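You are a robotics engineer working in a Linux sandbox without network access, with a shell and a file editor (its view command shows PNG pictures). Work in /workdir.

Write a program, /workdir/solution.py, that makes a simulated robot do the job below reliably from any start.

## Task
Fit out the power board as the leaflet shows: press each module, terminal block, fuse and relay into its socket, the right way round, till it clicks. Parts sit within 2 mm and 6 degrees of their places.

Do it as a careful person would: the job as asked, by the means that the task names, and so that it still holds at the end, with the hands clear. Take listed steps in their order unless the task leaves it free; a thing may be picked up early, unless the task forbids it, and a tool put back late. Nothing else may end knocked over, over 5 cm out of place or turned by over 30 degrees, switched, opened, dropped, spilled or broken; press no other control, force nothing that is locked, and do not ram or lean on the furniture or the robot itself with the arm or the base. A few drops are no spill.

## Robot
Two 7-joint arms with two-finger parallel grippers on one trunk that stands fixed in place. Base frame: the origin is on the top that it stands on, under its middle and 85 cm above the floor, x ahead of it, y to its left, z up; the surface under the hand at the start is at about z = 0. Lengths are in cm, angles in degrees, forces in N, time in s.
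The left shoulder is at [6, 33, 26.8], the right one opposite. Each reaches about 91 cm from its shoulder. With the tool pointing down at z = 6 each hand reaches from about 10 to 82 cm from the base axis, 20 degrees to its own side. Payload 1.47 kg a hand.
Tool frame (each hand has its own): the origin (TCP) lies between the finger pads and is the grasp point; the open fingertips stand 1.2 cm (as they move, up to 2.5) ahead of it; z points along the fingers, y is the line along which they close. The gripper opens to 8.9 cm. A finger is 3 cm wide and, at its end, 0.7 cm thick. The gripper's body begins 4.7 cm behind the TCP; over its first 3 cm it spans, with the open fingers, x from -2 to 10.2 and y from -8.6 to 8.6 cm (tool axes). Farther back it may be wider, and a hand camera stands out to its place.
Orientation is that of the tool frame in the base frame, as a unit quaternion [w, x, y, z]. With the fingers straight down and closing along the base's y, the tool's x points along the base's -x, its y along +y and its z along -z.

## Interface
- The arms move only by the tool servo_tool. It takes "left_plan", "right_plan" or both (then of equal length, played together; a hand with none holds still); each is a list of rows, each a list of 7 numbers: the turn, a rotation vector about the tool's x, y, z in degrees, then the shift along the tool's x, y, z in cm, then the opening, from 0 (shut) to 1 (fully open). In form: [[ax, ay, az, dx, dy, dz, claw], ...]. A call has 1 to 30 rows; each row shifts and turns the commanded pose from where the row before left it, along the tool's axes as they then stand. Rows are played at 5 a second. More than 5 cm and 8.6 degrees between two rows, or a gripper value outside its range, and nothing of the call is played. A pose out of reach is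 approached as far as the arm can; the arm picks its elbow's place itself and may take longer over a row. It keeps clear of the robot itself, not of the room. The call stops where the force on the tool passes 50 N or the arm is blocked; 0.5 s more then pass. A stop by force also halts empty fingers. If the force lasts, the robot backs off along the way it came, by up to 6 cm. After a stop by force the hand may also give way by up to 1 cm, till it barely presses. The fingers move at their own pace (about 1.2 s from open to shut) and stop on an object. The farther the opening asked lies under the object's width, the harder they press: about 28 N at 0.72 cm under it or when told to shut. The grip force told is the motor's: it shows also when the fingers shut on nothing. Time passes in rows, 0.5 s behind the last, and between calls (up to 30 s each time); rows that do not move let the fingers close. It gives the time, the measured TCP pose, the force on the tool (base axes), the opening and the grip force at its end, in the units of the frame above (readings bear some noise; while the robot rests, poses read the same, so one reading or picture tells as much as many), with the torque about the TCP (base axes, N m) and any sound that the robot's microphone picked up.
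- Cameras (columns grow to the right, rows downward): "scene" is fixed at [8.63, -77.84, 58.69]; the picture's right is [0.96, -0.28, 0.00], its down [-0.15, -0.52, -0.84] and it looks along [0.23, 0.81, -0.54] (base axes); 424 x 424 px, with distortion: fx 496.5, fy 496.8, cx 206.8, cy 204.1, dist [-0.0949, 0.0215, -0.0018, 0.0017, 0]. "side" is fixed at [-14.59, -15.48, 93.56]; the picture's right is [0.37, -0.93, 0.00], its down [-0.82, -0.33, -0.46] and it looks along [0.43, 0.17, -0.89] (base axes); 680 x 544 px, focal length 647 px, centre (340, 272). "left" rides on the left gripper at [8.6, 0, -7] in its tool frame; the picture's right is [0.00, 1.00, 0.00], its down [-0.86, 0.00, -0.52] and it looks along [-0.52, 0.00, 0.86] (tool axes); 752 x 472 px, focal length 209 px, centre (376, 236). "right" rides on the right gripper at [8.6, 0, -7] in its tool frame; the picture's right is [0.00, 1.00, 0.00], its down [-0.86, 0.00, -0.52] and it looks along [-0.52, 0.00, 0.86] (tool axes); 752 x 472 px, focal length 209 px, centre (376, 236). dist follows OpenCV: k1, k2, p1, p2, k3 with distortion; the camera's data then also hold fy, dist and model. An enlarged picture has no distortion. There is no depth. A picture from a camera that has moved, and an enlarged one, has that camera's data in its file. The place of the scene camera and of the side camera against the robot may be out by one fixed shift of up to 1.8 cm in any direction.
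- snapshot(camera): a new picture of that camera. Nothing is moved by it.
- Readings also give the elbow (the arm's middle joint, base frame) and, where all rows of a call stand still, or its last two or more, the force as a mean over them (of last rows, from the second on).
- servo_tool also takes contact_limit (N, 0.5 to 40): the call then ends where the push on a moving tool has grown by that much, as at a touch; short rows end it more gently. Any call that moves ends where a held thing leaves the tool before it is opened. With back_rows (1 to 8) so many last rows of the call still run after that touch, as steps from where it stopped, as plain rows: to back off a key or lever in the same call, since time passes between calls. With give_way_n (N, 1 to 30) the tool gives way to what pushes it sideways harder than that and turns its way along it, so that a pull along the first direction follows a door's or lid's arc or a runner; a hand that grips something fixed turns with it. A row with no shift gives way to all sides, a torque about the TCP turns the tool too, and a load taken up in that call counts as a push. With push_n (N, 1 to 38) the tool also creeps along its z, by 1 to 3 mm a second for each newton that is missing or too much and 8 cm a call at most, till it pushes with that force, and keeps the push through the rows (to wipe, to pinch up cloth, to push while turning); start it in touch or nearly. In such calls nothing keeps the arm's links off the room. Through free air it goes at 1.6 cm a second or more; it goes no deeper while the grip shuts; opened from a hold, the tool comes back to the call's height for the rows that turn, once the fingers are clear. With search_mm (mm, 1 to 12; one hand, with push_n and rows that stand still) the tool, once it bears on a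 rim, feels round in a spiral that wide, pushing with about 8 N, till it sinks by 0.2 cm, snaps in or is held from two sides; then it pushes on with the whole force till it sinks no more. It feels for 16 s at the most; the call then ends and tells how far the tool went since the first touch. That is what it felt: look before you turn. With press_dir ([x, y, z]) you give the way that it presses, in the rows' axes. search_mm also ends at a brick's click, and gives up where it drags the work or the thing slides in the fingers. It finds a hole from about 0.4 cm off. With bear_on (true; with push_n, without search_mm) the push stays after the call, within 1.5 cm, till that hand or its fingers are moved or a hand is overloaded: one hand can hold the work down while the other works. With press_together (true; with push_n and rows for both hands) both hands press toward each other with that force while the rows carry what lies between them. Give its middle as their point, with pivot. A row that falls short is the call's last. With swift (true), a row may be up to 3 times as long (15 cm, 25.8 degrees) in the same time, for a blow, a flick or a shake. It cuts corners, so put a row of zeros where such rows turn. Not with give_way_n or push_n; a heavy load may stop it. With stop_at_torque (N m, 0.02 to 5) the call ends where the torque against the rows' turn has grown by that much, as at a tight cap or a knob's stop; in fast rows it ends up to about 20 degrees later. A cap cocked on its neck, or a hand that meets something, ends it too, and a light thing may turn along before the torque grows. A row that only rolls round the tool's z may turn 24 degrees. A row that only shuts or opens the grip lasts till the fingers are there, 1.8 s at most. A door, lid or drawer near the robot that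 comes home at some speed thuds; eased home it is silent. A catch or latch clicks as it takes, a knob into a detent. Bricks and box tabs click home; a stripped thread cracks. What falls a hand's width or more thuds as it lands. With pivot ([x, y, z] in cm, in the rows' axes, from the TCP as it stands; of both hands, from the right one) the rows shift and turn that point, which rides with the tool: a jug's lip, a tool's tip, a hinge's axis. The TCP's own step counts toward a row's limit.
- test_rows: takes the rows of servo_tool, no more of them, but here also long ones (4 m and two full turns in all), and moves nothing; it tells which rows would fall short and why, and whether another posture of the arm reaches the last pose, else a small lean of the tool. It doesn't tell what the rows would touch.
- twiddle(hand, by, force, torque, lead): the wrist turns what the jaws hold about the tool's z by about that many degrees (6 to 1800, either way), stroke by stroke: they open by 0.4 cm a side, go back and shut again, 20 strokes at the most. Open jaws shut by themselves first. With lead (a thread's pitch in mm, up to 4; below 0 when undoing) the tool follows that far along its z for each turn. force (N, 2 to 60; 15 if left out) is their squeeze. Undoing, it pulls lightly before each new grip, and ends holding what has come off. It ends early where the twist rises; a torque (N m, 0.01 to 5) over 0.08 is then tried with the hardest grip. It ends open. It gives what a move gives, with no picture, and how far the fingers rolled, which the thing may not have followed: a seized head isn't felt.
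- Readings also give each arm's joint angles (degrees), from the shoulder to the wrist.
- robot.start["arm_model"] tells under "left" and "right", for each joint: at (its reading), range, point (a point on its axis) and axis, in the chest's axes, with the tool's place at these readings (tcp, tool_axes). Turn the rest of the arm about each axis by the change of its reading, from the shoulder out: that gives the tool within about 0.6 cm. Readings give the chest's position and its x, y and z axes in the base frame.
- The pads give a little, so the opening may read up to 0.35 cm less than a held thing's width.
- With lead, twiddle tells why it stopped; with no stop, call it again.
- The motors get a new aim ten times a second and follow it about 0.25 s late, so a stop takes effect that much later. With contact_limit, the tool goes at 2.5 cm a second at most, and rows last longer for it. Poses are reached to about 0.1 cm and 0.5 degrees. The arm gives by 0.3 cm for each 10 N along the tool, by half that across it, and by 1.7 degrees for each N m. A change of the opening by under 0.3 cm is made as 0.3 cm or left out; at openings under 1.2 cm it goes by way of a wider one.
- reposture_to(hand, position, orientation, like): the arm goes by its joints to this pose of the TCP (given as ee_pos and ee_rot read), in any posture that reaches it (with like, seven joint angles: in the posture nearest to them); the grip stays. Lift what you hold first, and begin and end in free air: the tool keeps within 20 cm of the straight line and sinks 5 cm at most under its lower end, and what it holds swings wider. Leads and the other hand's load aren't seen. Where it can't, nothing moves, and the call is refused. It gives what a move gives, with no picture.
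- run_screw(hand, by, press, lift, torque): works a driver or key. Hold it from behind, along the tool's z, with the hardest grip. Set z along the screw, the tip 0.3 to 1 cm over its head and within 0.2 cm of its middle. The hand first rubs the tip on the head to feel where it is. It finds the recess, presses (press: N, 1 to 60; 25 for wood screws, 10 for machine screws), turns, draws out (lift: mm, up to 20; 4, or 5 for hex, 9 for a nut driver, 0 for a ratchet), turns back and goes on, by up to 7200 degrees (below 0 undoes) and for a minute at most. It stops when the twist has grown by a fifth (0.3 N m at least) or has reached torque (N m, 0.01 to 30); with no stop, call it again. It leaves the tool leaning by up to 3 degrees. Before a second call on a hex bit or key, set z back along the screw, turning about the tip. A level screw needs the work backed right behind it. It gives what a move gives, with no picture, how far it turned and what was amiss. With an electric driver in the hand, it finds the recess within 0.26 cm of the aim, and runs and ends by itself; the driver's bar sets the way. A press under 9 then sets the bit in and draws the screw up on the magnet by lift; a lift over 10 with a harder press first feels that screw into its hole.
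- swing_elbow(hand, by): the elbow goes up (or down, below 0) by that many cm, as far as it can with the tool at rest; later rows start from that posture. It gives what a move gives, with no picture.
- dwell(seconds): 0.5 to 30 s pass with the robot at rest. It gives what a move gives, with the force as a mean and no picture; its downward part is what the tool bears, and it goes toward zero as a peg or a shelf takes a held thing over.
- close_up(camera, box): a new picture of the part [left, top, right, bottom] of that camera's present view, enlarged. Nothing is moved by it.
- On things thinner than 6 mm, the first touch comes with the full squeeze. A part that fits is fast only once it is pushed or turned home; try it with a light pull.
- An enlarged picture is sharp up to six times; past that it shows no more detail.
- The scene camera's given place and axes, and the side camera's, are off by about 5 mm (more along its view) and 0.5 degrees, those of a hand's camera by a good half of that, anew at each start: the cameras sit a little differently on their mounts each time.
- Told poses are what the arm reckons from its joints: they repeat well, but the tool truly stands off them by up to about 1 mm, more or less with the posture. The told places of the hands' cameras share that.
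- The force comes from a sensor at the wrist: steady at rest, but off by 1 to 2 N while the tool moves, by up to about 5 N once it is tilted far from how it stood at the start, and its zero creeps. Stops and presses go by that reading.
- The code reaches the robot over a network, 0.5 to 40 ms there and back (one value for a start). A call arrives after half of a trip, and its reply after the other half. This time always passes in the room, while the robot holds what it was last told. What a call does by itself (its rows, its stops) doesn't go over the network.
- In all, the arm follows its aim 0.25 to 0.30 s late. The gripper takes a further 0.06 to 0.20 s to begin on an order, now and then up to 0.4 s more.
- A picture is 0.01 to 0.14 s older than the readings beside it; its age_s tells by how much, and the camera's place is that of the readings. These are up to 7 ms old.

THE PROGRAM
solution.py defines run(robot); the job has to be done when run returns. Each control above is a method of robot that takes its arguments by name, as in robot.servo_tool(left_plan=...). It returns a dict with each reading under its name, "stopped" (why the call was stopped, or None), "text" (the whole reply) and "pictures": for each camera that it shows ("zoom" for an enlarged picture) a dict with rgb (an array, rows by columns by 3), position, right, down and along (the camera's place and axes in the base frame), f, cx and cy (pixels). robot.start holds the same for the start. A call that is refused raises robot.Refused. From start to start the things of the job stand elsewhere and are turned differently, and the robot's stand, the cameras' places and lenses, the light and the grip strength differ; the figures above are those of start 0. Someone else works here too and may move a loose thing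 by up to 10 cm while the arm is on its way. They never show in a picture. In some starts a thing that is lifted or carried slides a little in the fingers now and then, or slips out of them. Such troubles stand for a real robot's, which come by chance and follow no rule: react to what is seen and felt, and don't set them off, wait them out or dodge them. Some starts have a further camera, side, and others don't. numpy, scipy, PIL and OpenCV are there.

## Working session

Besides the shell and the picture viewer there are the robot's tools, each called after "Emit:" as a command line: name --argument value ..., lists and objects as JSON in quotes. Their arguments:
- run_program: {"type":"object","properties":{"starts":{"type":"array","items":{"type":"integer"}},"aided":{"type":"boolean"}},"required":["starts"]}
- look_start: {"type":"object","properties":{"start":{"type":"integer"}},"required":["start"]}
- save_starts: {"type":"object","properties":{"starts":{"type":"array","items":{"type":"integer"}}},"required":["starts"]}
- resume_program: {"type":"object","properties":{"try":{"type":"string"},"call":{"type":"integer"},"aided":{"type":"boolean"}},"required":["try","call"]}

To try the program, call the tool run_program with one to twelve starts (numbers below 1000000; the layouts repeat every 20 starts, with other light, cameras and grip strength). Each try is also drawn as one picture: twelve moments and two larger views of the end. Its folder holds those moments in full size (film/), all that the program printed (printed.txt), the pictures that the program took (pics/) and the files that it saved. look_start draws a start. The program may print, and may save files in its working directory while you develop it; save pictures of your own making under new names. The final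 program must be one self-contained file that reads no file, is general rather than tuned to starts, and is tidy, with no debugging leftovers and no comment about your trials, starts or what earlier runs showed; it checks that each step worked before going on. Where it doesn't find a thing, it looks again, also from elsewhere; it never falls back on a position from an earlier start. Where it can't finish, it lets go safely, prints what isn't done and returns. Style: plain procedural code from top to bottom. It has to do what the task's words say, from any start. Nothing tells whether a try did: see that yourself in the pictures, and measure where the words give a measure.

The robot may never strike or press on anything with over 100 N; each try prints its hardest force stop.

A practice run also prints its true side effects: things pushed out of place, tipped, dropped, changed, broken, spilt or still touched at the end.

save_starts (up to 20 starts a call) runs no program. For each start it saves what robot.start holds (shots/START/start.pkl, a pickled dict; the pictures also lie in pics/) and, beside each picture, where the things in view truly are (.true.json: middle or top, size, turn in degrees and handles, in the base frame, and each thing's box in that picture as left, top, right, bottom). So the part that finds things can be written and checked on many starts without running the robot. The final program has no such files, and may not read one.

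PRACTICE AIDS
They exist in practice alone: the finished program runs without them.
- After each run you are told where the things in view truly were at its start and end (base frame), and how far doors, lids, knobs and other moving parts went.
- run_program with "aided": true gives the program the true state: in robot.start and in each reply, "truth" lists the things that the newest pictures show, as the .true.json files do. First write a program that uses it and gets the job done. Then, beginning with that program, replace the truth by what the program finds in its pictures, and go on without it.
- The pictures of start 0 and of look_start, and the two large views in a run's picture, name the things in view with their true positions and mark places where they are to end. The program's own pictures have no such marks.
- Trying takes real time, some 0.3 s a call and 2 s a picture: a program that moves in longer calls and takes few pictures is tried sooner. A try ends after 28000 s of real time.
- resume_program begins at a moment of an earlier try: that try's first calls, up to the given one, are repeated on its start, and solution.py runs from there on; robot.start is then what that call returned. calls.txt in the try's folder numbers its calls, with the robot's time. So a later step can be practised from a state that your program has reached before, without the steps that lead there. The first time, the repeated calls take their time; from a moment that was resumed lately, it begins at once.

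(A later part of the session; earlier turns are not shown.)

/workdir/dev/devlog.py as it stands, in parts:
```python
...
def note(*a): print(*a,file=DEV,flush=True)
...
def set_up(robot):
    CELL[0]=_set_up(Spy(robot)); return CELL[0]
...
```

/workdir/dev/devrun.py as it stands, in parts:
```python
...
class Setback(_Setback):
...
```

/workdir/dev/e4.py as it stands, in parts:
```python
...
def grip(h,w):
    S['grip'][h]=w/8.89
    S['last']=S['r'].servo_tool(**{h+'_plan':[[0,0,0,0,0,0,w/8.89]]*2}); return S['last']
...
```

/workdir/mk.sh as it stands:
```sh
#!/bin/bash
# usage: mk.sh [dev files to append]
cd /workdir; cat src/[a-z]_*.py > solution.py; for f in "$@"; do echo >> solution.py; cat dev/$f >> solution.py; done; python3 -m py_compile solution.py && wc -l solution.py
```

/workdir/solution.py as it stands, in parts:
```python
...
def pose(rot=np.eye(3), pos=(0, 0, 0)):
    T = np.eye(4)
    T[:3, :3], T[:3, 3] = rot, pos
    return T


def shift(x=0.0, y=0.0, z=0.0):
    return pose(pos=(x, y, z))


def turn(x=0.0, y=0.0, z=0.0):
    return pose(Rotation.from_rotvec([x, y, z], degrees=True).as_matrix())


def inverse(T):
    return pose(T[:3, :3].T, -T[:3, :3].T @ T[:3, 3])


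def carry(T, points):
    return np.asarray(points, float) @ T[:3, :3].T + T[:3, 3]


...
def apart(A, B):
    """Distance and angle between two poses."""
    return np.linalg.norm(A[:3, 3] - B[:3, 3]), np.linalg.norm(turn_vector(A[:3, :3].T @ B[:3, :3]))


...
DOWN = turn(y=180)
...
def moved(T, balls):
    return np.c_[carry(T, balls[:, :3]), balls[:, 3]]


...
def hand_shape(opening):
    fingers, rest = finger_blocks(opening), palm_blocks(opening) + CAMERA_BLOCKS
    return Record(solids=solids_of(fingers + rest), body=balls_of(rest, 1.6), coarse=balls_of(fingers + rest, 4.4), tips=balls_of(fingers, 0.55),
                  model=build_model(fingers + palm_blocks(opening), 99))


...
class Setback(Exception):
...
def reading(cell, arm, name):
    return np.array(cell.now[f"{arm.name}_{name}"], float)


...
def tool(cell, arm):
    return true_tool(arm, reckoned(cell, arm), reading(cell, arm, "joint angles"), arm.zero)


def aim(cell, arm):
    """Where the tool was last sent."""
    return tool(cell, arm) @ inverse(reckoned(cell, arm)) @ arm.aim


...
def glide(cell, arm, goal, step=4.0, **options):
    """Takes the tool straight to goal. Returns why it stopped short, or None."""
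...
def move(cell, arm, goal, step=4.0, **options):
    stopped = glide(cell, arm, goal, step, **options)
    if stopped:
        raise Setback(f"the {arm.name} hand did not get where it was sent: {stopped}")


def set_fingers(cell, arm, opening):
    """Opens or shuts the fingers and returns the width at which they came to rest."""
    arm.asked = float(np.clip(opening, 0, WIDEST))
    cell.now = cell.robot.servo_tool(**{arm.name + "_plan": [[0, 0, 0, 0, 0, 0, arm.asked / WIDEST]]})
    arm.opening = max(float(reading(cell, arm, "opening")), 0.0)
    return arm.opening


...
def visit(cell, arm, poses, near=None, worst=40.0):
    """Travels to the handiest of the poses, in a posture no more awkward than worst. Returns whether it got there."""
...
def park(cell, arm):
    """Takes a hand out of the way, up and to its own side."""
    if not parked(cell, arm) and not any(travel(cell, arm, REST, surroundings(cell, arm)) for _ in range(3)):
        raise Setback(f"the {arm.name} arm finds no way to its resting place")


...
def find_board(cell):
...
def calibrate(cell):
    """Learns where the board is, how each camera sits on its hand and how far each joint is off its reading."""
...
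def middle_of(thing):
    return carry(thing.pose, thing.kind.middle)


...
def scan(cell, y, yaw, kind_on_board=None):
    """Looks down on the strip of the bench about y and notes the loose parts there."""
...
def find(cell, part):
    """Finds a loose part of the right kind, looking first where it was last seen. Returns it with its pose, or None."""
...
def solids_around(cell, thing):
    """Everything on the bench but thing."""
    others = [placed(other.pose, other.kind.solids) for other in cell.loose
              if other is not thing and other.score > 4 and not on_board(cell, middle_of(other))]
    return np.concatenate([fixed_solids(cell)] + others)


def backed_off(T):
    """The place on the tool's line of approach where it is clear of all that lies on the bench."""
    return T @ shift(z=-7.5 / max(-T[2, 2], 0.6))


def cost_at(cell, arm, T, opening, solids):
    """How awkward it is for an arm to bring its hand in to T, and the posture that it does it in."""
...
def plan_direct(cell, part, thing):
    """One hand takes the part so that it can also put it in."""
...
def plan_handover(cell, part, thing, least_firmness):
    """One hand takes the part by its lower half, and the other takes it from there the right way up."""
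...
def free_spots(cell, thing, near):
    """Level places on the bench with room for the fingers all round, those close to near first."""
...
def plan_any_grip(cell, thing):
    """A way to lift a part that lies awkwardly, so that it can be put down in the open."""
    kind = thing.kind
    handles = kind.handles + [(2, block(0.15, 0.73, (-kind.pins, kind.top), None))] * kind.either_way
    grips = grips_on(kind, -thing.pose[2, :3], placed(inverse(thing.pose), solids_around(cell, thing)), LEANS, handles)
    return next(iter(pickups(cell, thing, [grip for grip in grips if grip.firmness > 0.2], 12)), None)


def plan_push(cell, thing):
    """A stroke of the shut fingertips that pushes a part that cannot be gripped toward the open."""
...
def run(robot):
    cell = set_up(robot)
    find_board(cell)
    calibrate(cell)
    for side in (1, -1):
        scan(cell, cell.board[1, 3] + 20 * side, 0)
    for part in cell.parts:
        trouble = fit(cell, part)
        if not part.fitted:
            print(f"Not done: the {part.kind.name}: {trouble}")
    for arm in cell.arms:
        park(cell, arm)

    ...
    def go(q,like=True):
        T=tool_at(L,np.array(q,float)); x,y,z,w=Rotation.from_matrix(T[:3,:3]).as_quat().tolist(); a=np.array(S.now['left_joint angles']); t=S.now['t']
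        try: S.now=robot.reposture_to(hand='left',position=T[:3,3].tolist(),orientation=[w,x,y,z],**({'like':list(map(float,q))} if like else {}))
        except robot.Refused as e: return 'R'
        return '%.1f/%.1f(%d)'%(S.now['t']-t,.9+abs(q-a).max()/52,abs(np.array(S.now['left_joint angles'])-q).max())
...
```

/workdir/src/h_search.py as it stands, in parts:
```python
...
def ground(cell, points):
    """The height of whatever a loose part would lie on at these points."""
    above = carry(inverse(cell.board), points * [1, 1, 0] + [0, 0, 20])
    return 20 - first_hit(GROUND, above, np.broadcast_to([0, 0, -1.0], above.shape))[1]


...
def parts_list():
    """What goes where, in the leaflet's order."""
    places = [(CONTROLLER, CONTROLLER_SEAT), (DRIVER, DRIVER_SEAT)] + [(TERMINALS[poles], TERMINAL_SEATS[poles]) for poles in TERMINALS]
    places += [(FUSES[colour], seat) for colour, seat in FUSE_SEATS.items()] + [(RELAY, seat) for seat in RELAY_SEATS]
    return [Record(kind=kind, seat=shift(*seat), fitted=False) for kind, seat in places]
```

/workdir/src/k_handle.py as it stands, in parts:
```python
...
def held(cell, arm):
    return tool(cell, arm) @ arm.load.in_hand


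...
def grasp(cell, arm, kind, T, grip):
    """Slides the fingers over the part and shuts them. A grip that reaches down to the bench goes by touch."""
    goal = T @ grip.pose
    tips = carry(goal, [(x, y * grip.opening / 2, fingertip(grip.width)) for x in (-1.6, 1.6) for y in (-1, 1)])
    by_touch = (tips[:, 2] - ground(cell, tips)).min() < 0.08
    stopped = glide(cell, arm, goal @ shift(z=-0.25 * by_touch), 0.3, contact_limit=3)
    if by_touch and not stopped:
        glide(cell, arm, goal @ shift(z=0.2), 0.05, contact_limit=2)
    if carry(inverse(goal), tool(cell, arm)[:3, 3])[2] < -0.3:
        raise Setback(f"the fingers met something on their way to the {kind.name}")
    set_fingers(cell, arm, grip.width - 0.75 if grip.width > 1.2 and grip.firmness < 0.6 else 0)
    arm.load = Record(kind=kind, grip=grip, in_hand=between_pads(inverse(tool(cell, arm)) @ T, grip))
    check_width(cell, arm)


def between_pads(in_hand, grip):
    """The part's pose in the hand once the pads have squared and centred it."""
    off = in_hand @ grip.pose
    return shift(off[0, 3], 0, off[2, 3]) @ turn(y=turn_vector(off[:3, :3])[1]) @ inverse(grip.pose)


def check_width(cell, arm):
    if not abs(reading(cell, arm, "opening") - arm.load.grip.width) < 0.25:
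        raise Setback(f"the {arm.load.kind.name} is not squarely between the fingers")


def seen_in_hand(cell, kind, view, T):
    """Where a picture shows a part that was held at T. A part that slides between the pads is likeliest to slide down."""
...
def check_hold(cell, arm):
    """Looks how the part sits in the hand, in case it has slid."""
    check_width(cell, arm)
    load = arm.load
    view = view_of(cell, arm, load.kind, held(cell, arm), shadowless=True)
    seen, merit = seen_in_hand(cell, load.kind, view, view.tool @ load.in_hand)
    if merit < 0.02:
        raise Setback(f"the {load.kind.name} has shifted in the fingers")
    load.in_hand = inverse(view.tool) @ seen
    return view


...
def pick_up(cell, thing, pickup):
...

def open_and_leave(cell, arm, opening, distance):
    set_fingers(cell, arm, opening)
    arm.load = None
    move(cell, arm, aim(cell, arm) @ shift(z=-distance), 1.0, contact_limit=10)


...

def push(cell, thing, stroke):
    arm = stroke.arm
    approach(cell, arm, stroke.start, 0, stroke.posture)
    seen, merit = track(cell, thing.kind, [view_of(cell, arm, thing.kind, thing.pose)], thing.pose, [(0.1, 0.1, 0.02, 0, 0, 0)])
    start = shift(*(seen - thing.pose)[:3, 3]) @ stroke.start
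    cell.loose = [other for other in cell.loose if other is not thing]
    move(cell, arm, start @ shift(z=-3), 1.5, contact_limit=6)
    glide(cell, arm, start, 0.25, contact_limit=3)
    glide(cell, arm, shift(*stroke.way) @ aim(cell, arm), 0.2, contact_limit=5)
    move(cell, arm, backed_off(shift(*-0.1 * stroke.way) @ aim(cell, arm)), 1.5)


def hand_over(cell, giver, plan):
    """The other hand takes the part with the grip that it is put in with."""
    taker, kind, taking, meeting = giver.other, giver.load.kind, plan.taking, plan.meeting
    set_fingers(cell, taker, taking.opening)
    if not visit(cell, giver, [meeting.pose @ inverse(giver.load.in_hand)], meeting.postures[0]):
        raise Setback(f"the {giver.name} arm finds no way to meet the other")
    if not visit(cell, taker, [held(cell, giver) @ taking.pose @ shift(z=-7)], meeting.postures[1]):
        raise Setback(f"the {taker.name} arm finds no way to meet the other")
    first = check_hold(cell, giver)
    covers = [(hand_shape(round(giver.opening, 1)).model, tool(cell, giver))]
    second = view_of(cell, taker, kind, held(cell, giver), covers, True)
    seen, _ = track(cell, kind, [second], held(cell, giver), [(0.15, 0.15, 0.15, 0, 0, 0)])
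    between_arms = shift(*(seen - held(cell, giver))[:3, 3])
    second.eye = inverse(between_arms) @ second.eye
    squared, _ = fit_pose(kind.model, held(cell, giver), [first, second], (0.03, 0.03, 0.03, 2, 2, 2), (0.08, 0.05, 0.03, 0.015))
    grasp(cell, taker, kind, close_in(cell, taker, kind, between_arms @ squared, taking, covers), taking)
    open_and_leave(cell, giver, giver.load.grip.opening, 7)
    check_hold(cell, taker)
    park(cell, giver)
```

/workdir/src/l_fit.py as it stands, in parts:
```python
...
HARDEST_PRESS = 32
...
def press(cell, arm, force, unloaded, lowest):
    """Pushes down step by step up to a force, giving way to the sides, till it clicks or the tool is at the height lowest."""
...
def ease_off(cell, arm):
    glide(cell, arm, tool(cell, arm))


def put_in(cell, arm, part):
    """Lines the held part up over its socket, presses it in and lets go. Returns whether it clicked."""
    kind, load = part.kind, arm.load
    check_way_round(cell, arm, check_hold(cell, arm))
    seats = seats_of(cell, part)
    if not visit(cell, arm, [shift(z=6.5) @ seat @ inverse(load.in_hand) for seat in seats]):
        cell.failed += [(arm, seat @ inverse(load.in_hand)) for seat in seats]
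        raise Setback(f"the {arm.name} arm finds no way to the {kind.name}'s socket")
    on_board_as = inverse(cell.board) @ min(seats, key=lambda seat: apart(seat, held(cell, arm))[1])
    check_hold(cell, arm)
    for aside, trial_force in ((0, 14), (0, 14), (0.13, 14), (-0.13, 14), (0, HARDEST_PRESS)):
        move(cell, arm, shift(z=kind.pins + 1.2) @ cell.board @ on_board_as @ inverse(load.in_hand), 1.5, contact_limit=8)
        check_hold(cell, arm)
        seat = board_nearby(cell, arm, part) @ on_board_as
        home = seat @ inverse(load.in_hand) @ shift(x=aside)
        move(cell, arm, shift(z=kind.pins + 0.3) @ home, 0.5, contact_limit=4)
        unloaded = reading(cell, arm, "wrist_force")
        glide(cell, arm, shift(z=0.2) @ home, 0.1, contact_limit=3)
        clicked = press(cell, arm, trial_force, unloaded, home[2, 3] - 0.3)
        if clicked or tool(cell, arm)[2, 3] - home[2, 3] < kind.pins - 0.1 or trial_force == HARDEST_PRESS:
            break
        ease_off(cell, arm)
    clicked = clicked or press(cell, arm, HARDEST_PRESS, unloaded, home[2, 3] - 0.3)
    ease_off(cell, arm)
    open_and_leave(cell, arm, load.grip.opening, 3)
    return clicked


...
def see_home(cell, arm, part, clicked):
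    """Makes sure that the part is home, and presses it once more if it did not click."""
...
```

```bash
cd /workdir && cat > src/m_run.py <<'EOF'


# ---------------------------------------------------------------- the job

ATTEMPTS = 10


def back_off(cell, arm):
    """Brings a hand clear of the other hand and of the bench. What will not come along is let go."""
    if arm.load and reading(cell, arm, "opening") < arm.asked + 0.12:
        arm.load = None
    if arm.load and arm.other.load:
        release(cell, arm)
    if not arm.load and arm.opening < 1.3:
        set_fingers(cell, arm, 1.3)
    T = tool(cell, arm)
    if apart(T, tool(cell, arm.other))[0] < 10 and not arm.load and T[2, 3] > 7:
        glide(cell, arm, T @ shift(z=-7), 1.5, contact_limit=12)
    elif T[2, 3] < 11.5 and glide(cell, arm, shift(z=12 - T[2, 3]) @ T, 1.5, contact_limit=12):
        if arm.load:
            release(cell, arm)
        glide(cell, arm, backed_off(tool(cell, arm)), 1.5, contact_limit=12)


def recover(cell):
    """Leaves both hands empty and clear after a setback. What one of them still holds is put down in the open."""
    for last in (False, False, True):
        for arm in sorted(cell.arms, key=lambda arm: arm.load is not None):
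            back_off(cell, arm)
        holder = next((arm for arm in cell.arms if arm.load), None)
        if holder is None:
            return
        try:
            return set_down_here(cell, holder) if last else put_down(cell, holder)
        except Setback as setback:
            print(setback)


def survey(cell):
    """Finds the board and takes a first look at the parts to both sides of it."""
    find_board(cell)
    calibrate(cell)
    for side in (1, -1):
        scan(cell, cell.board[1, 3] + 20 * side, 0)


def fit_once(cell, part, thing):
    """Fits the part, or else moves it to where it is easier to get at."""
    plan = plan_direct(cell, part, thing) or plan_handover(cell, part, thing, 0.1 if part.shifted else 0.2)
    if plan is None:
        part.shifted = True
        lift = plan_any_grip(cell, thing)
        if lift:
            pick_up(cell, thing, lift)
            put_down(cell, lift.arm)
            return
        stroke = plan_push(cell, thing)
        if stroke is None:
            raise Setback(f"neither hand can get at the {part.kind.name}")
        push(cell, thing, stroke)
        return
    arm = plan.arm
    pick_up(cell, thing, plan)
    if plan.taking:
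        hand_over(cell, arm, plan)
        arm = arm.other
    see_home(cell, arm, part, put_in(cell, arm, part))


def fit(cell, part):
    """Finds and fits one part, starting afresh after each setback."""
    seen = [middle_of(thing)[1] for thing in cell.loose if thing.kind is part.kind]
    part.last_seen, cell.failed = np.mean(seen or cell.board[1, 3]), []
    for _ in range(ATTEMPTS):
        try:
            thing = find(cell, part) or find(cell, part)
            if thing is None:
                print(f"The {part.kind.name} is not to be found.")
                return
            fit_once(cell, part, thing)
        except Exception as setback:
            print(f"Setback with the {part.kind.name}: {setback}")
            recover(cell)
        if part.fitted:
            return


def run(robot):
    cell = set_up(robot)
    steps = [survey] * 3 + [functools.partial(fit, part=part) for part in cell.parts * 2]
    for _ in range(3):
        try:
            survey(cell)
            break
        except Exception as setback:
            print(f"Setback while looking over the bench: {setback}")
            cell.board = None
            recover(cell)
    for part in cell.parts * 2:
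        if cell.board is not None and not part.fitted:
            fit(cell, part)
    for arm in cell.arms:
        try:
            park(cell, arm)
        except Setback as setback:
            print(setback)
    missing = [part.kind.name for part in cell.parts if not part.fitted]
    print("Not done: " + ", ".join(missing) if missing else "All parts are in their sockets.")
EOF
sed -i '/steps = \[survey\]/d' src/m_run.py
python3 - <<'EOF'
p='/workdir/src/k_handle.py'; s=open(p).read()
s=s.replace('''    set_fingers(cell, arm, grip.width - 0.75 if grip.width > 1.2 and grip.firmness < 0.6 else 0)
    arm.load = Record(kind=kind, grip=grip, in_hand=between_pads(inverse(tool(cell, arm)) @ T, grip))
    check_width(cell, arm)
''','''    if abs(set_fingers(cell, arm, grip.width - 0.75 if grip.width > 1.2 and grip.firmness < 0.6 else 0) - grip.width) > 0.25:
        set_fingers(cell, arm, grip.opening)
        raise Setback(f"the {kind.name} did not come squarely between the fingers")
    arm.load = Record(kind=kind, grip=grip, in_hand=between_pads(inverse(tool(cell, arm)) @ T, grip))
''')
s=s.replace('''def check_width(cell, arm):
    if not abs(reading(cell, arm, "opening") - arm.load.grip.width) < 0.25:
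        raise Setback(f"the {arm.load.kind.name} is not squarely between the fingers")


''','')
s=s.replace('''    check_width(cell, arm)
    load = arm.load
''','''    load = arm.load
    if abs(reading(cell, arm, "opening") - load.grip.width) > 0.25:
        raise Setback(f"the {load.kind.name} is no longer squarely between the fingers")
''')
old=s[s.index('def open_and_leave('):s.index('def push(')]
new='''def release(cell, arm):
    set_fingers(cell, arm, max(arm.load.grip.opening, reading(cell, arm, "opening") + 0.5))
    arm.load = None


def open_and_leave(cell, arm, distance):
    release(cell, arm)
    move(cell, arm, aim(cell, arm) @ shift(z=-distance), 1.0, contact_limit=10)


def set_down_here(cell, arm):
    """Lowers what the hand holds till it touches, and lets go."""
    kind = arm.load.kind
    corners = carry(held(cell, arm), kind.corners)
    drop = (corners[:, 2] - ground(cell, corners)).min()
    if not glide(cell, arm, shift(z=0.8 - drop) @ aim(cell, arm), 1.5, contact_limit=4):
        glide(cell, arm, shift(z=-1.4) @ aim(cell, arm), 0.08, contact_limit=2)
    cell.loose.append(Record(kind=kind, pose=held(cell, arm), score=9))
    open_and_leave(cell, arm, 8)


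def put_down(cell, arm):
    """Sets what the hand holds down in the open."""
    load, T = arm.load, tool(cell, arm)
    axes = pose(T[:3, :3]) if T[2, 2] < -0.7 else DOWN
    park(cell, arm.other)
    for place in free_spots(cell, T[:3, 3])[:30:5]:
        poses = []
        for yaw in range(0, 360, 30):
            lying = turn(z=yaw) @ axes @ load.in_hand
            lowest = min(carry(lying, load.kind.corners)[:, 2].min(), moved(turn(z=yaw) @ axes, hand_shape(round(arm.opening, 1)).tips)[:, 2].min())
            goal = shift(*place - carry(lying, load.kind.middle) * [1, 1, 0] - [0, 0, lowest]) @ turn(z=yaw) @ axes
            if cost_at(cell, arm, goal, arm.opening, solids_around(cell, None))[0] < 8:
                poses.append(shift(z=7.5) @ goal)
        if visit(cell, arm, poses):
            return set_down_here(cell, arm)
    raise Setback(f"the {arm.name} hand finds no place to put the {load.kind.name} down")


'''
s=s.replace(old,new)
s=s.replace('open_and_leave(cell, giver, giver.load.grip.opening, 7)','open_and_leave(cell, giver, 7)')
open(p,'w').write(s)

p='/workdir/src/l_fit.py'; s=open(p).read()
s=s.replace('''        if clicked or tool(cell, arm)[2, 3] - home[2, 3] < kind.pins - 0.1 or trial_force == HARDEST_PRESS:
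            break
        ease_off(cell, arm)
    clicked = clicked or press(cell, arm, HARDEST_PRESS, unloaded, home[2, 3] - 0.3)
    ease_off(cell, arm)
    open_and_leave(cell, arm, load.grip.opening, 3)
    return clicked
''','''        entered = clicked or tool(cell, arm)[2, 3] - home[2, 3] < kind.pins - 0.1
        if entered:
            clicked = clicked or press(cell, arm, HARDEST_PRESS, unloaded, home[2, 3] - 0.3)
        ease_off(cell, arm)
        if entered:
            open_and_leave(cell, arm, 3)
            return clicked
    raise Setback(f"the {kind.name} does not enter its socket")
''')
open(p,'w').write(s)
p='/workdir/src/h_search.py'; s=open(p).read()
s=s.replace('seat=shift(*seat), fitted=False)','seat=shift(*seat), fitted=False, shifted=False)'); open(p,'w').write(s)
EOF
grep -n "check_width\|open_and_leave" src/*.py; ./mk.sh devlog.py devrun.py; python3 -m pyflakes solution.py 2>/dev/null | head
```

```text
src/k_handle.py:97:def open_and_leave(cell, arm, distance):
src/k_handle.py:110:    open_and_leave(cell, arm, 8)
src/k_handle.py:159:    open_and_leave(cell, giver, 7)
src/l_fit.py:69:            open_and_leave(cell, arm, 3)
2044 solution.py
```

```bash
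cd /workdir && python3 - <<'EOF'
p='/workdir/src/k_handle.py'; s=open(p).read()
s=s.replace('''def release(cell, arm):
    set_fingers(cell, arm, max(arm.load.grip.opening, reading(cell, arm, "opening") + 0.5))
    arm.load = None


def open_and_leave(cell, arm, distance):
    release(cell, arm)
''','''def release(cell, arm, play=0.2):
    set_fingers(cell, arm, max(arm.load.grip.opening, reading(cell, arm, "opening") + 2 * play))
    arm.load = None


def open_and_leave(cell, arm, distance, play=0.2):
    release(cell, arm, play)
''').replace("open_and_leave(cell, arm, 8)","open_and_leave(cell, arm, 8, 0.6)")
open(p,'w').write(s)
p='/workdir/src/m_run.py'; s=open(p).read()
s=s.replace('''else put_down(cell, holder)
        except Setback as setback:''','''else put_down(cell, holder)
        except Exception as setback:''')
open(p,'w').write(s)
p='/workdir/dev/devlog.py'; s=open(p).read()
s+='''
_recover=recover
def recover(cell):
    e=sys.exc_info()[1]
    if e is not None and not isinstance(e,_Setback): note('EXC',traceback.format_exc()); print(traceback.format_exc()[-600:])
    _recover(cell)
'''
open(p,'w').write(s)
EOF
./mk.sh devlog.py devrun.py
```

```text
2050 solution.py
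```

Emit:
run_program --starts '[41,42,43,44,45,47]' --aided true

```text
start 41: the program ran to its end; ended at 1313 s after 1259 calls; force stops 0; side effects: none; picture: runs/018_start41/film.png
truly, at the start (base frame, cm): plug-in relay middle [29.6, 14.4, 2.7], turned -161.0 degrees; plug-in relay middle [32.7, 9.5, 2.7], turned -103.0 degrees; red blade fuse middle [25.4, 17.1, 1.1], turned -14.0 degrees; blue blade fuse middle [23.0, 10.6, 2.2], turned -90.0 degrees; yellow blade fuse middle [25.0, 28.3, 0.2], turned 28.0 degrees; small terminal block middle [16.9, -26.1, 0.6], turned 30.0 degrees; large terminal block middle [24.9, -15.8, 1.9], turned -17.0 degrees; driver module middle [34.4, -23.1, 1.9], turned 19.0 degrees; controller module middle [28.0, -19.2, 1.6], turned -87.0 degrees; power board leaflet middle [48.1, -0.7, 13.3], turned -90.0 degrees; relays drawer middle [66.9, 20.8, 30.7], slid to 0.0 (shut 0.0, open 11.8); fifth-lowest-row far-left drawer middle [66.9, 20.8, 26.2], slid to 0.0 (shut 0.0, open 11.8); micro servo middle [65.8, 20.8, 21.1], turned -98.0 degrees; bolts drawer middle [66.9, -9.0, 30.7], slid to 0.0 (shut 0.0, open 11.8); fifth-lowest-row sixth-from-left drawer middle [66.9, -9.0, 26.2], slid to 0.0 (shut 0.0, open 11.8); nuts drawer middle [66.9, -14.9, 30.7], slid to 0.0 (shut 0.0, open 11.8)
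truly, at the end (base frame, cm): plug-in relay middle [20.4, -2.7, 4.1], turned -75.0 degrees; plug-in relay middle [19.0, 2.1, 4.2], turned -74.0 degrees; red blade fuse middle [11.0, 16.8, 1.1], turned 8.0 degrees; blue blade fuse middle [15.7, -1.7, 3.3], turned -75.0 degrees; yellow blade fuse middle [16.6, -4.8, 3.2], turned 105.0 degrees; small terminal block middle [11.8, -0.9, 3.2], turned -75.0 degrees; large terminal block middle [13.6, -7.5, 3.2], turned -74.0 degrees; driver module middle [21.4, -7.2, 3.3], turned -75.0 degrees; controller module middle [20.8, -11.7, 3.0], turned -75.0 degrees; servo horn middle [29.9, 42.8, 7.1], turned to -0.0 degrees (shut -92.0, open 92.0); practice board middle [27.0, 54.0, 0.8], turned -86.0 degrees; three-way terminal block middle [32.8, 56.5, 0.7], turned -62.0 degrees; servo angle dial middle [24.1, 43.8, 3.9], turned to -0.0 degrees (shut -90.0, open 90.0); jumper wire middle [27.0, 62.9, 0.2], turned -15.0 degrees; jumper wire middle [22.9, 60.1, 0.2], turned -55.0 degrees; alcohol dispenser middle [25.0, 75.0, 4.4], turned -90.0 degrees
truly, parts that move: relays drawer slides from 0 (shut) to 118 (open) mm: 0 at the start, 0 to 0 on the way, 0 at the end; fifth-lowest-row far-left drawer slides from 0 (shut) to 118 (open) mm: 0 at the start, 0 to 0 on the way, 0 at the end; bolts drawer slides from 0 (shut) to 118 (open) mm: 0 at the start, 0 to 0 on the way, 0 at the end; fifth-lowest-row sixth-from-left drawer slides from 0 (shut) to 118 (open) mm: 0 at the start, 0 to 0 on the way, 0 at the end; nuts drawer slides from 0 (shut) to 118 (open) mm: 0 at the start, 0 to 0 on the way, 0 at the end; servo horn turns from -92 (shut) to 92 (open) degrees: -0 at the start, -0 to -0 on the way, -0 at the end; fifth-lowest-row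 seventh-from-left drawer slides from 0 (shut) to 118 (open) mm: 0 at the start, 0 to 0 on the way, 0 at the end; servo angle dial turns from -90 (shut) to 90 (open) degrees: -0 at the start, -0 to -0 on the way, -0 at the end
Setback with the red blade fuse: neither hand can get at the red blade fuse
Setback with the red blade fuse: neither hand can get at the red blade fuse
Setback with the red blade fuse: neither hand can get at the red blade fuse
Setback with the red blade fuse: neither hand can get at the red blade fuse
Setback with the red blade fuse: neither hand can get at the red blade fuse
Setback with the red blade fuse: neither hand can get at the red blade fuse
Setback with the red blade fuse: neither hand can get at the red blade fuse
Setback with the red blade fuse: neither hand can get at the red blade fuse
Setback with the red blade fuse: neither hand can get at the red blade fuse
Setback with the red blade fuse: the right arm finds no way to the part
Setback with the red blade fuse: the right arm finds no way to the part
Setback with the red blade fuse: the right arm finds no way to the part
Setback with the red blade fuse: the right arm finds no way to the part
Setback with the red blade fuse: the right arm finds no way to the part
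Setback with the red blade fuse: the right arm finds no way to the part
Setback with the red blade fuse: the right arm finds no way to the part
Setback with the red blade fuse: the right arm finds no way to the part
Setback with the red blade fuse: the right arm finds no way to the part
Not done: red blade fuse
t 1313.0 calls 1259

start 42: the program ran to its end; ended at 1018 s after 816 calls; force stops 0; side effects: none; picture: runs/018_start42/film.png
truly, at the start (base frame, cm): plug-in relay middle [27.1, 18.6, 1.8], turned 125.0 degrees; plug-in relay middle [30.7, 2.7, 2.7], turned -57.0 degrees; red blade fuse middle [23.0, 4.8, 2.2], turned -90.0 degrees; blue blade fuse middle [17.5, 0.2, 0.2], turned 154.0 degrees; yellow blade fuse middle [18.8, 13.1, 0.2], turned -171.0 degrees; small terminal block middle [17.3, -27.1, 1.0], turned 107.0 degrees; large terminal block middle [23.0, -27.8, 1.9], turned -85.0 degrees; driver module middle [33.4, -33.4, 1.9], turned -175.0 degrees; controller module middle [31.2, -27.8, 1.6], turned -96.0 degrees; long relay middle [62.9, 4.9, 26.3], turned -82.0 degrees; nuts drawer middle [66.8, -24.9, 30.7], slid to 0.0 (shut 0.0, open 11.8); proto drawer middle [66.8, -27.9, 35.0], slid to 0.0 (shut 0.0, open 11.8); bolts drawer middle [66.8, -19.0, 30.7], slid to 0.0 (shut 0.0, open 11.8); batteries drawer middle [66.8, -16.0, 35.0], slid to 0.0 (shut 0.0, open 11.8); fifth-lowest-row seventh-from-left drawer middle [66.8, -24.9, 26.2], slid to 0.0 (shut 0.0, open 11.8); motors drawer middle [66.8, -30.9, 30.7], slid to 0.0 (shut 0.0, open 11.8)
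truly, at the end (base frame, cm): plug-in relay middle [31.3, -6.5, 4.1], turned -90.0 degrees; plug-in relay middle [31.3, -11.5, 4.1], turned -90.0 degrees; red blade fuse middle [27.1, -6.1, 3.2], turned -90.0 degrees; blue blade fuse middle [17.5, 0.2, 0.2], turned 154.0 degrees; yellow blade fuse middle [27.1, -12.5, 3.2], turned -90.0 degrees; small terminal block middle [23.5, -7.5, 3.2], turned -90.0 degrees; large terminal block middle [23.5, -14.3, 3.2], turned -90.0 degrees; driver module middle [31.1, -16.1, 3.3], turned -90.0 degrees; controller module middle [29.3, -20.3, 3.1], turned -90.0 degrees; alcohol dispenser middle [25.0, 65.0, 4.4], turned -90.0 degrees; jumper wire middle [26.9, 52.9, 0.2], turned -15.0 degrees; jumper wire middle [22.9, 50.1, 0.2], turned -55.0 degrees; practice board middle [27.0, 44.0, 0.8], turned -86.0 degrees; three-way terminal block middle [32.8, 46.5, 0.7], turned -62.0 degrees; servo horn middle [29.9, 32.8, 7.1], turned to -0.0 degrees (shut -92.0, open 92.0); solder reel middle [38.8, 74.0, 1.3], turned 125.0 degrees
truly, parts that move: nuts drawer slides from 0 (shut) to 118 (open) mm: 0 at the start, 0 to 0 on the way, 0 at the end; proto drawer slides from 0 (shut) to 118 (open) mm: 0 at the start, 0 to 0 on the way, 0 at the end; bolts drawer slides from 0 (shut) to 118 (open) mm: 0 at the start, 0 to 0 on the way, 0 at the end; batteries drawer slides from 0 (shut) to 118 (open) mm: 0 at the start, 0 to 0 on the way, 0 at the end; fifth-lowest-row seventh-from-left drawer slides from 0 (shut) to 118 (open) mm: 0 at the start, 0 to 0 on the way, 0 at the end; motors drawer slides from 0 (shut) to 118 (open) mm: 0 at the start, 0 to 0 on the way, 0 at the end; servo horn turns from -92 (shut) to 92 (open) degrees: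 -0 at the start, -0 to -0 on the way, -0 at the end; servo angle dial turns from -90 (shut) to 90 (open) degrees: -0 at the start, -0 to -0 on the way, -0 at the end
Setback with the driver module: the left arm finds no way to the part
Setback with the driver module: the left arm finds no way to the part
Setback with the blue blade fuse: neither hand can get at the blue blade fuse
Setback with the blue blade fuse: neither hand can get at the blue blade fuse
Setback with the blue blade fuse: the fingers met something on their way to the blue blade fuse
Setback with the blue blade fuse: neither hand can get at the blue blade fuse
Setback with the blue blade fuse: neither hand can get at the blue blade fuse
Setback with the blue blade fuse: neither hand can get at the blue blade fuse
Setback with the blue blade fuse: neither hand can get at the blue blade fuse
Setback with the blue blade fuse: neither hand can get at the blue blade fuse
Setback with the blue blade fuse: neither hand can get at the blue blade fuse
Setback with the blue blade fuse: neither hand can get at the blue blade fuse
Setback with the blue blade fuse: neither hand can get at the blue blade fuse
Setback with the blue blade fuse: neither hand can get at the blue blade fuse
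Setback with the blue blade fuse: neither hand can get at the blue blade fuse
Setback with the blue blade fuse: neither hand can get at the blue blade fuse
Setback with the blue blade fuse: neither hand can get at the blue blade fuse
Setback with the blue blade fuse: neither hand can get at the blue blade fuse
Setback with the blue blade fuse: neither hand can get at the blue blade fuse
Setback with the blue blade fuse: neither hand can get at the blue blade fuse
Setback with the blue blade fuse: neither hand can get at the blue blade fuse
Setback with the blue blade fuse: neither hand can get at the blue blade fuse
Not done: blue blade fuse
t 1017.6 calls 816

start 43: the program ran to its end; ended at 1090 s after 863 calls; force stops 0; side effects: none; picture: runs/018_start43/film.png
truly, at the start (base frame, cm): plug-in relay middle [29.8, 18.2, 2.7], turned 108.0 degrees; plug-in relay middle [27.7, 10.5, 2.7], turned -175.0 degrees; red blade fuse middle [20.1, 12.8, 1.1], turned 61.0 degrees; blue blade fuse middle [5.1, 7.3, 0.2], turned -39.0 degrees; yellow blade fuse middle [17.5, 24.1, 0.2], turned -91.0 degrees; small terminal block middle [9.8, -19.6, 1.0], turned 26.0 degrees; large terminal block middle [20.5, -17.0, 1.9], turned 154.0 degrees; driver module middle [27.3, -32.7, 1.0], turned 5.0 degrees; controller module middle [26.2, -17.8, 1.6], turned -96.0 degrees; long relay middle [57.9, 14.9, 26.3], turned -82.0 degrees; relays drawer middle [61.9, 20.8, 30.7], slid to 0.0 (shut 0.0, open 11.8); fifth-lowest-row far-left drawer middle [61.9, 20.8, 26.2], slid to 0.0 (shut 0.0, open 11.8); micro servo middle [60.8, 20.8, 21.1], turned -98.0 degrees; power board leaflet middle [42.9, -4.2, 13.3], turned -90.0 degrees; nuts drawer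 middle [61.9, -14.9, 30.7], slid to 0.0 (shut 0.0, open 11.8); boards drawer middle [61.8, 17.9, 35.0], slid to 0.0 (shut 0.0, open 11.8)
truly, at the end (base frame, cm): plug-in relay middle [26.3, -1.4, 4.1], turned -90.0 degrees; plug-in relay middle [26.3, 3.6, 4.1], turned -90.0 degrees; red blade fuse middle [22.1, 4.0, 3.3], turned -90.0 degrees; blue blade fuse middle [5.1, 7.3, 0.2], turned -39.0 degrees; yellow blade fuse middle [15.4, 24.1, 0.2], turned -90.0 degrees; small terminal block middle [18.5, 2.6, 3.2], turned -90.0 degrees; large terminal block middle [18.4, -4.2, 3.2], turned -90.0 degrees; driver module middle [26.0, -6.0, 3.3], turned -90.0 degrees; controller module middle [24.3, -10.2, 3.1], turned -90.0 degrees; servo horn middle [24.9, 42.8, 7.1], turned to -0.0 degrees (shut -92.0, open 92.0); three-way terminal block middle [27.8, 56.5, 0.7], turned -62.0 degrees; practice board middle [22.0, 54.0, 0.8], turned -86.0 degrees; servo angle dial middle [19.1, 43.8, 3.9], turned to -0.0 degrees (shut -90.0, open 90.0); jumper wire middle [22.0, 62.9, 0.2], turned -15.0 degrees; alcohol dispenser middle [20.0, 75.0, 4.4], turned -90.0 degrees; battery pack middle [24.1, 36.2, 4.6], turned -90.0 degrees
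truly, parts that move: relays drawer slides from 0 (shut) to 118 (open) mm: 0 at the start, 0 to 0 on the way, 0 at the end; fifth-lowest-row far-left drawer slides from 0 (shut) to 118 (open) mm: 0 at the start, 0 to 0 on the way, 0 at the end; nuts drawer slides from 0 (shut) to 118 (open) mm: 0 at the start, 0 to 0 on the way, 0 at the end; boards drawer slides from 0 (shut) to 118 (open) mm: 0 at the start, 0 to 0 on the way, 0 at the end; bolts drawer slides from 0 (shut) to 118 (open) mm: 0 at the start, 0 to 0 on the way, 0 at the end; fifth-lowest-row seventh-from-left drawer slides from 0 (shut) to 118 (open) mm: 0 at the start, 0 to 0 on the way, 0 at the end; fifth-lowest-row sixth-from-left drawer slides from 0 (shut) to 118 (open) mm: 0 at the start, 0 to 0 on the way, 0 at the end; proto drawer slides from 0 (shut) to 118 (open) mm: 0 at the start, 0 to 0 on the way, 0 at the end
the blue blade fuse
Setback with the blue blade fuse: neither hand can get at the blue blade fuse
Setback with the yellow blade fuse: neither hand can get at the yellow blade fuse
Setback with the yellow blade fuse: neither hand can get at the yellow blade fuse
Setback with the yellow blade fuse: neither hand can get at the yellow blade fuse
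Setback with the yellow blade fuse: neither hand can get at the yellow blade fuse
Setback with the yellow blade fuse: neither hand can get at the yellow blade fuse
Setback with the yellow blade fuse: neither hand can get at the yellow blade fuse
Setback with the yellow blade fuse: neither hand can get at the yellow blade fuse
Setback with the yellow blade fuse: neither hand can get at the yellow blade fuse
Setback with the yellow blade fuse: neither hand can get at the yellow blade fuse
Setback with the blue blade fuse: neither hand can get at the blue blade fuse
Setback with the blue blade fuse: neither hand can get at the blue blade fuse
Setback with the blue blade fuse: neither hand can get at the blue blade fuse
Setback with the blue blade fuse: neither hand can get at the blue blade fuse
Setback with the blue blade fuse: neither hand can get at the blue blade fuse
Setback with the blue blade fuse: neither hand can get at the blue blade fuse
Setback with the blue blade fuse: neither hand can get at the blue blade fuse
Setback with the blue blade fuse: neither hand can get at the blue blade fuse
Setback with the blue blade fuse: neither hand can get at the blue blade fuse
Setback with the blue blade fuse: neither hand can get at the blue blade fuse
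Setback with the yellow blade fuse: neither hand can get at the yellow blade fuse
Setback with the yellow blade fuse: neither hand can get at the yellow blade fuse
Setback with the yellow blade fuse: neither hand can get at the yellow blade fuse
Setback with the yellow blade fuse: neither hand can get at the yellow blade fuse
Setback with the yellow blade fuse: neither hand can get at the yellow blade fuse
Setback with the yellow blade fuse: neither hand can get at the yellow blade fuse
Setback with the yellow blade fuse: neither hand can get at the yellow blade fuse
Setback with the yellow blade fuse: neither hand can get at the yellow blade fuse
Setback with the yellow blade fuse: neither hand can get at the yellow blade fuse
Setback with the yellow blade fuse: neither hand can get at the yellow blade fuse
Not done: blue blade fuse, yellow blade fuse
t 1089.5 calls 863

start 44: the program ran to its end; ended at 1264 s after 975 calls; force stops 0; side effects: none; picture: runs/018_start44/film.png
truly, at the start (base frame, cm): plug-in relay middle [28.8, 26.5, 1.4], turned -143.0 degrees; plug-in relay middle [26.4, 11.4, 2.7], turned 0.0 degrees; red blade fuse middle [20.5, 15.2, 1.1], turned -16.0 degrees; blue blade fuse middle [11.5, 7.7, 0.2], turned 38.0 degrees; yellow blade fuse middle [14.2, 23.9, 0.2], turned -118.0 degrees; small terminal block middle [12.3, -14.0, 1.0], turned 140.0 degrees; large terminal block middle [18.0, -17.8, 1.9], turned -85.0 degrees; driver module middle [30.3, -21.6, 1.9], turned -154.0 degrees; controller module middle [26.2, -17.8, 1.6], turned -96.0 degrees; power board leaflet middle [42.8, -3.0, 13.3], turned -90.0 degrees; fifth-lowest-row fifth-from-left drawer middle [61.9, -3.0, 26.2], slid to 0.0 (shut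 0.0, open 11.8); fifth-lowest-row sixth-from-left drawer middle [61.9, -9.0, 26.2], slid to 0.0 (shut 0.0, open 11.8); fourth-lowest-row fifth-from-left drawer middle [61.9, -3.0, 21.7], slid to 0.0 (shut 0.0, open 11.8); fourth-lowest-row sixth-from-left drawer middle [61.9, -9.0, 21.7], slid to 0.0 (shut 0.0, open 11.8); battery box middle [57.4, -17.1, 16.3], turned -91.0 degrees; servos drawer middle [61.9, -3.0, 30.7], slid to 0.0 (shut 0.0, open 11.8)
truly, at the end (base frame, cm): plug-in relay middle [26.3, -1.5, 4.1], turned -90.0 degrees; plug-in relay middle [26.3, 3.5, 4.1], turned -90.0 degrees; red blade fuse middle [20.6, 15.2, 1.1], turned -16.0 degrees; blue blade fuse middle [11.0, 5.5, 0.2], turned 26.0 degrees; yellow blade fuse middle [22.1, -2.4, 3.3], turned -90.0 degrees; small terminal block middle [18.5, 2.5, 3.2], turned -90.0 degrees; large terminal block middle [18.5, -4.3, 3.2], turned -90.0 degrees; driver module middle [26.1, -6.1, 3.3], turned -90.0 degrees; controller module middle [24.3, -10.3, 3.0], turned -90.0 degrees; alcohol dispenser dish middle [20.0, 75.0, 10.0], slid to -0.0 (shut 0.0, open 0.7); servo horn middle [24.9, 42.8, 7.1], turned to -0.0 degrees (shut -92.0, open 92.0); three-way terminal block middle [27.8, 56.5, 0.7], turned -62.0 degrees; practice board middle [22.0, 54.0, 0.8], turned -86.0 degrees; jumper wire middle [22.0, 62.9, 0.2], turned -15.0 degrees; servo angle dial middle [19.1, 43.8, 3.9], turned to -0.0 degrees (shut -90.0, open 90.0); jumper wire middle [17.9, 60.1, 0.2], turned -55.0 degrees
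truly, parts that move: fifth-lowest-row fifth-from-left drawer slides from 0 (shut) to 118 (open) mm: 0 at the start, 0 to 0 on the way, 0 at the end; fifth-lowest-row sixth-from-left drawer slides from 0 (shut) to 118 (open) mm: 0 at the start, 0 to 0 on the way, 0 at the end; fourth-lowest-row fifth-from-left drawer slides from 0 (shut) to 118 (open) mm: 0 at the start, 0 to 0 on the way, 0 at the end; fourth-lowest-row sixth-from-left drawer slides from 0 (shut) to 118 (open) mm: 0 at the start, 0 to 0 on the way, 0 at the end; servos drawer slides from 0 (shut) to 118 (open) mm: 0 at the start, 0 to 0 on the way, 0 at the end; bolts drawer slides from 0 (shut) to 118 (open) mm: 0 at the start, 0 to 0 on the way, 0 at the end; batteries drawer slides from 0 (shut) to 118 (open) mm: 0 at the start, 0 to 0 on the way, 0 at the end; alcohol dispenser dish slides from 0 (shut) to 7 (open) mm: -0 at the start, -0 to -0 on the way, -0 at the end
: neither hand can get at the red blade fuse
Setback with the red blade fuse: neither hand can get at the red blade fuse
Setback with the red blade fuse: neither hand can get at the red blade fuse
Setback with the blue blade fuse: neither hand can get at the blue blade fuse
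Setback with the blue blade fuse: neither hand can get at the blue blade fuse
Setback with the blue blade fuse: neither hand can get at the blue blade fuse
Setback with the blue blade fuse: neither hand can get at the blue blade fuse
Setback with the blue blade fuse: neither hand can get at the blue blade fuse
Setback with the blue blade fuse: neither hand can get at the blue blade fuse
Setback with the blue blade fuse: neither hand can get at the blue blade fuse
Setback with the blue blade fuse: neither hand can get at the blue blade fuse
Setback with the blue blade fuse: neither hand can get at the blue blade fuse
Setback with the red blade fuse: neither hand can get at the red blade fuse
Setback with the red blade fuse: neither hand can get at the red blade fuse
Setback with the red blade fuse: neither hand can get at the red blade fuse
Setback with the red blade fuse: neither hand can get at the red blade fuse
Setback with the red blade fuse: neither hand can get at the red blade fuse
Setback with the red blade fuse: neither hand can get at the red blade fuse
Setback with the red blade fuse: neither hand can get at the red blade fuse
Setback with the red blade fuse: neither hand can get at the red blade fuse
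Setback with the red blade fuse: neither hand can get at the red blade fuse
Setback with the red blade fuse: neither hand can get at the red blade fuse
Setback with the blue blade fuse: neither hand can get at the blue blade fuse
Setback with the blue blade fuse: neither hand can get at the blue blade fuse
Setback with the blue blade fuse: neither hand can get at the blue blade fuse
Setback with the blue blade fuse: neither hand can get at the blue blade fuse
Setback with the blue blade fuse: neither hand can get at the blue blade fuse
Setback with the blue blade fuse: neither hand can get at the blue blade fuse
Setback with the blue blade fuse: neither hand can get at the blue blade fuse
Setback with the blue blade fuse: neither hand can get at the blue blade fuse
Setback with the blue blade fuse: neither hand can get at the blue blade fuse
Setback with the blue blade fuse: neither hand can get at the blue blade fuse
Not done: red blade fuse, blue blade fuse
t 1264.2 calls 975

start 45: the program ran to its end; ended at 896 s after 730 calls; force stops 0; side effects: none; picture: runs/018_start45/film.png
truly, at the start (base frame, cm): plug-in relay middle [32.7, 32.5, 1.8], turned 126.0 degrees; plug-in relay middle [31.4, 16.4, 2.7], turned 0.0 degrees; red blade fuse middle [23.0, 19.8, 2.2], turned -90.0 degrees; blue blade fuse middle [23.0, 15.6, 2.2], turned -90.0 degrees; yellow blade fuse middle [25.1, 25.7, 1.1], turned -166.0 degrees; small terminal block middle [22.5, -17.6, 1.9], turned 13.0 degrees; large terminal block middle [18.9, -3.9, 1.9], turned -39.0 degrees; driver module middle [30.9, -21.7, 1.9], turned -102.0 degrees; controller module middle [31.2, -12.8, 1.6], turned -96.0 degrees; breadboard middle [62.0, 2.0, 21.8], turned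 -90.0 degrees; bolts drawer middle [66.9, -4.0, 30.7], slid to 0.0 (shut 0.0, open 11.8); thick tied wire coil middle [62.1, -10.2, 21.9], turned -60.0 degrees; servos drawer middle [66.9, 2.0, 30.7], slid to 0.0 (shut 0.0, open 11.8); fifth-lowest-row sixth-from-left drawer middle [66.9, -4.0, 26.2], slid to 0.0 (shut 0.0, open 11.8); nuts drawer middle [66.9, -9.9, 30.7], slid to 0.0 (shut 0.0, open 11.8); fifth-lowest-row fifth-from-left drawer middle [66.9, 2.0, 26.2], slid to 0.0 (shut 0.0, open 11.8)
truly, at the end (base frame, cm): plug-in relay middle [31.3, 3.6, 4.1], turned -90.0 degrees; plug-in relay middle [31.3, 8.6, 4.1], turned -90.0 degrees; red blade fuse middle [27.1, 8.9, 3.3], turned 90.0 degrees; blue blade fuse middle [27.1, 5.8, 3.2], turned -90.0 degrees; yellow blade fuse middle [27.1, 2.6, 3.3], turned -90.0 degrees; small terminal block middle [23.5, 7.6, 3.2], turned -90.0 degrees; large terminal block middle [23.5, 0.8, 3.2], turned -90.0 degrees; driver module middle [31.1, -1.0, 3.3], turned 90.0 degrees; controller module middle [29.3, -5.2, 3.0], turned -90.0 degrees; servo horn middle [29.9, 47.8, 7.1], turned to -0.0 degrees (shut -92.0, open 92.0); servo angle dial middle [24.1, 48.8, 3.9], turned to -0.0 degrees (shut -90.0, open 90.0); practice board middle [27.0, 59.0, 0.8], turned -86.0 degrees; alcohol dispenser dish middle [25.0, 80.0, 10.0], slid to -0.0 (shut 0.0, open 0.7); three-way terminal block middle [32.8, 61.5, 0.7], turned -62.0 degrees; servo tester switch middle [23.7, 44.4, 3.2], turned to -12.0 degrees (shut -12.0, open 12.0); battery pack middle [29.1, 41.2, 4.6], turned -90.0 degrees
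truly, parts that move: bolts drawer slides from 0 (shut) to 118 (open) mm: 0 at the start, 0 to 0 on the way, 0 at the end; servos drawer slides from 0 (shut) to 118 (open) mm: 0 at the start, 0 to 0 on the way, 0 at the end; fifth-lowest-row sixth-from-left drawer slides from 0 (shut) to 118 (open) mm: 0 at the start, 0 to 0 on the way, 0 at the end; nuts drawer slides from 0 (shut) to 118 (open) mm: 0 at the start, 0 to 0 on the way, 0 at the end; fifth-lowest-row fifth-from-left drawer slides from 0 (shut) to 118 (open) mm: 0 at the start, 0 to 0 on the way, 0 at the end; servo horn turns from -92 (shut) to 92 (open) degrees: -0 at the start, -0 to -0 on the way, -0 at the end; servo angle dial turns from -90 (shut) to 90 (open) degrees: -0 at the start, -0 to -0 on the way, -0 at the end; alcohol dispenser dish slides from 0 (shut) to 7 (open) mm: -0 at the start, -0 to -0 on the way, -0 at the end
Setback with the red blade fuse: the right hand did not get where it was sent: stopped in row 3 (right hand): the held thing left the tool; the commanded pose is now the measured one
All parts are in their sockets.
t 895.5 calls 730

start 47: the program ran to its end; ended at 1958 s after 1360 calls; force stops 0; side effects: none; picture: runs/018_start47/film.png
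truly, at the start (base frame, cm): plug-in relay middle [38.1, 26.3, 1.4], turned 123.0 degrees; plug-in relay middle [32.5, 11.8, 2.7], turned -45.0 degrees; red blade fuse middle [17.6, 14.7, 0.6], turned 142.0 degrees; blue blade fuse middle [23.0, 10.6, 2.2], turned -90.0 degrees; yellow blade fuse middle [24.9, 17.5, 1.1], turned 2.0 degrees; small terminal block middle [17.5, -21.4, 1.0], turned -11.0 degrees; large terminal block middle [19.8, -17.3, 1.9], turned -85.0 degrees; driver module middle [35.3, -33.4, 1.0], turned -146.0 degrees; controller module middle [32.7, -18.1, 1.6], turned 143.0 degrees; power board leaflet middle [47.8, -3.0, 13.3], turned -90.0 degrees; fifth-lowest-row far-right drawer middle [66.4, -20.9, 26.2], slid to 0.4 (shut 0.0, open 11.8); fifth-lowest-row seventh-from-left drawer middle [66.9, -14.9, 26.2], slid to 0.0 (shut 0.0, open 11.8); nuts drawer middle [66.9, -14.9, 30.7], slid to 0.0 (shut 0.0, open 11.8); fourth-lowest-row seventh-from-left drawer middle [66.9, -14.9, 21.7], slid to 0.0 (shut 0.0, open 11.8); motors drawer middle [66.8, -20.9, 30.7], slid to 0.0 (shut 0.0, open 11.8); fourth-lowest-row far-right drawer middle [66.8, -20.9, 21.7], slid to 0.0 (shut 0.0, open 11.8)
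truly, at the end (base frame, cm): plug-in relay middle [31.3, -1.4, 4.1], turned -90.0 degrees; plug-in relay middle [31.3, 3.6, 4.1], turned -90.0 degrees; red blade fuse middle [27.1, 4.0, 3.3], turned 90.0 degrees; blue blade fuse middle [27.1, 0.8, 3.3], turned -90.0 degrees; yellow blade fuse middle [27.1, -2.4, 3.3], turned -90.0 degrees; small terminal block middle [23.5, 2.6, 3.2], turned -90.0 degrees; large terminal block middle [23.5, -4.2, 3.2], turned -90.0 degrees; driver module middle [31.3, -4.0, 2.8], turned 90.0 degrees; controller module middle [29.3, -10.2, 3.0], turned -90.0 degrees; servo horn middle [29.9, 42.8, 7.1], turned to -0.0 degrees (shut -92.0, open 92.0); practice board middle [27.0, 54.0, 0.8], turned -86.0 degrees; servo angle dial middle [24.1, 43.8, 3.9], turned to -0.0 degrees (shut -90.0, open 90.0); three-way terminal block middle [32.8, 56.5, 0.7], turned -62.0 degrees; jumper wire middle [27.0, 62.9, 0.2], turned -15.0 degrees; jumper wire middle [22.9, 60.1, 0.2], turned -55.0 degrees; jumper wire middle [20.6, 47.8, 0.2], turned 50.0 degrees
truly, parts that move: fifth-lowest-row far-right drawer slides from 0 (shut) to 118 (open) mm: 4 at the start, 4 to 4 on the way, 4 at the end; fifth-lowest-row seventh-from-left drawer slides from 0 (shut) to 118 (open) mm: 0 at the start, 0 to 0 on the way, 0 at the end; nuts drawer slides from 0 (shut) to 118 (open) mm: 0 at the start, 0 to 0 on the way, 0 at the end; fourth-lowest-row seventh-from-left drawer slides from 0 (shut) to 118 (open) mm: 0 at the start, 0 to 0 on the way, 0 at the end; motors drawer slides from 0 (shut) to 118 (open) mm: 0 at the start, 0 to 0 on the way, 0 at the end; fourth-lowest-row far-right drawer slides from 0 (shut) to 118 (open) mm: 0 at the start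, 0 to 0 on the way, 0 at the end; proto drawer slides from 0 (shut) to 118 (open) mm: 0 at the start, 0 to 0 on the way, 0 at the end; bolts drawer slides from 0 (shut) to 118 (open) mm: 0 at the start, 0 to 0 on the way, 0 at the end
Setback with the driver module: the driver module did not go home
The driver module is not to be found.
Setback with the small terminal block: the small terminal block is no longer where it was
Setback with the yellow blade fuse: the yellow blade fuse did not come squarely between the fingers
Setback with the yellow blade fuse: the yellow blade fuse did not come squarely between the fingers
The driver module is not to be found.
Not done: driver module
t 1958.2 calls 1360
```

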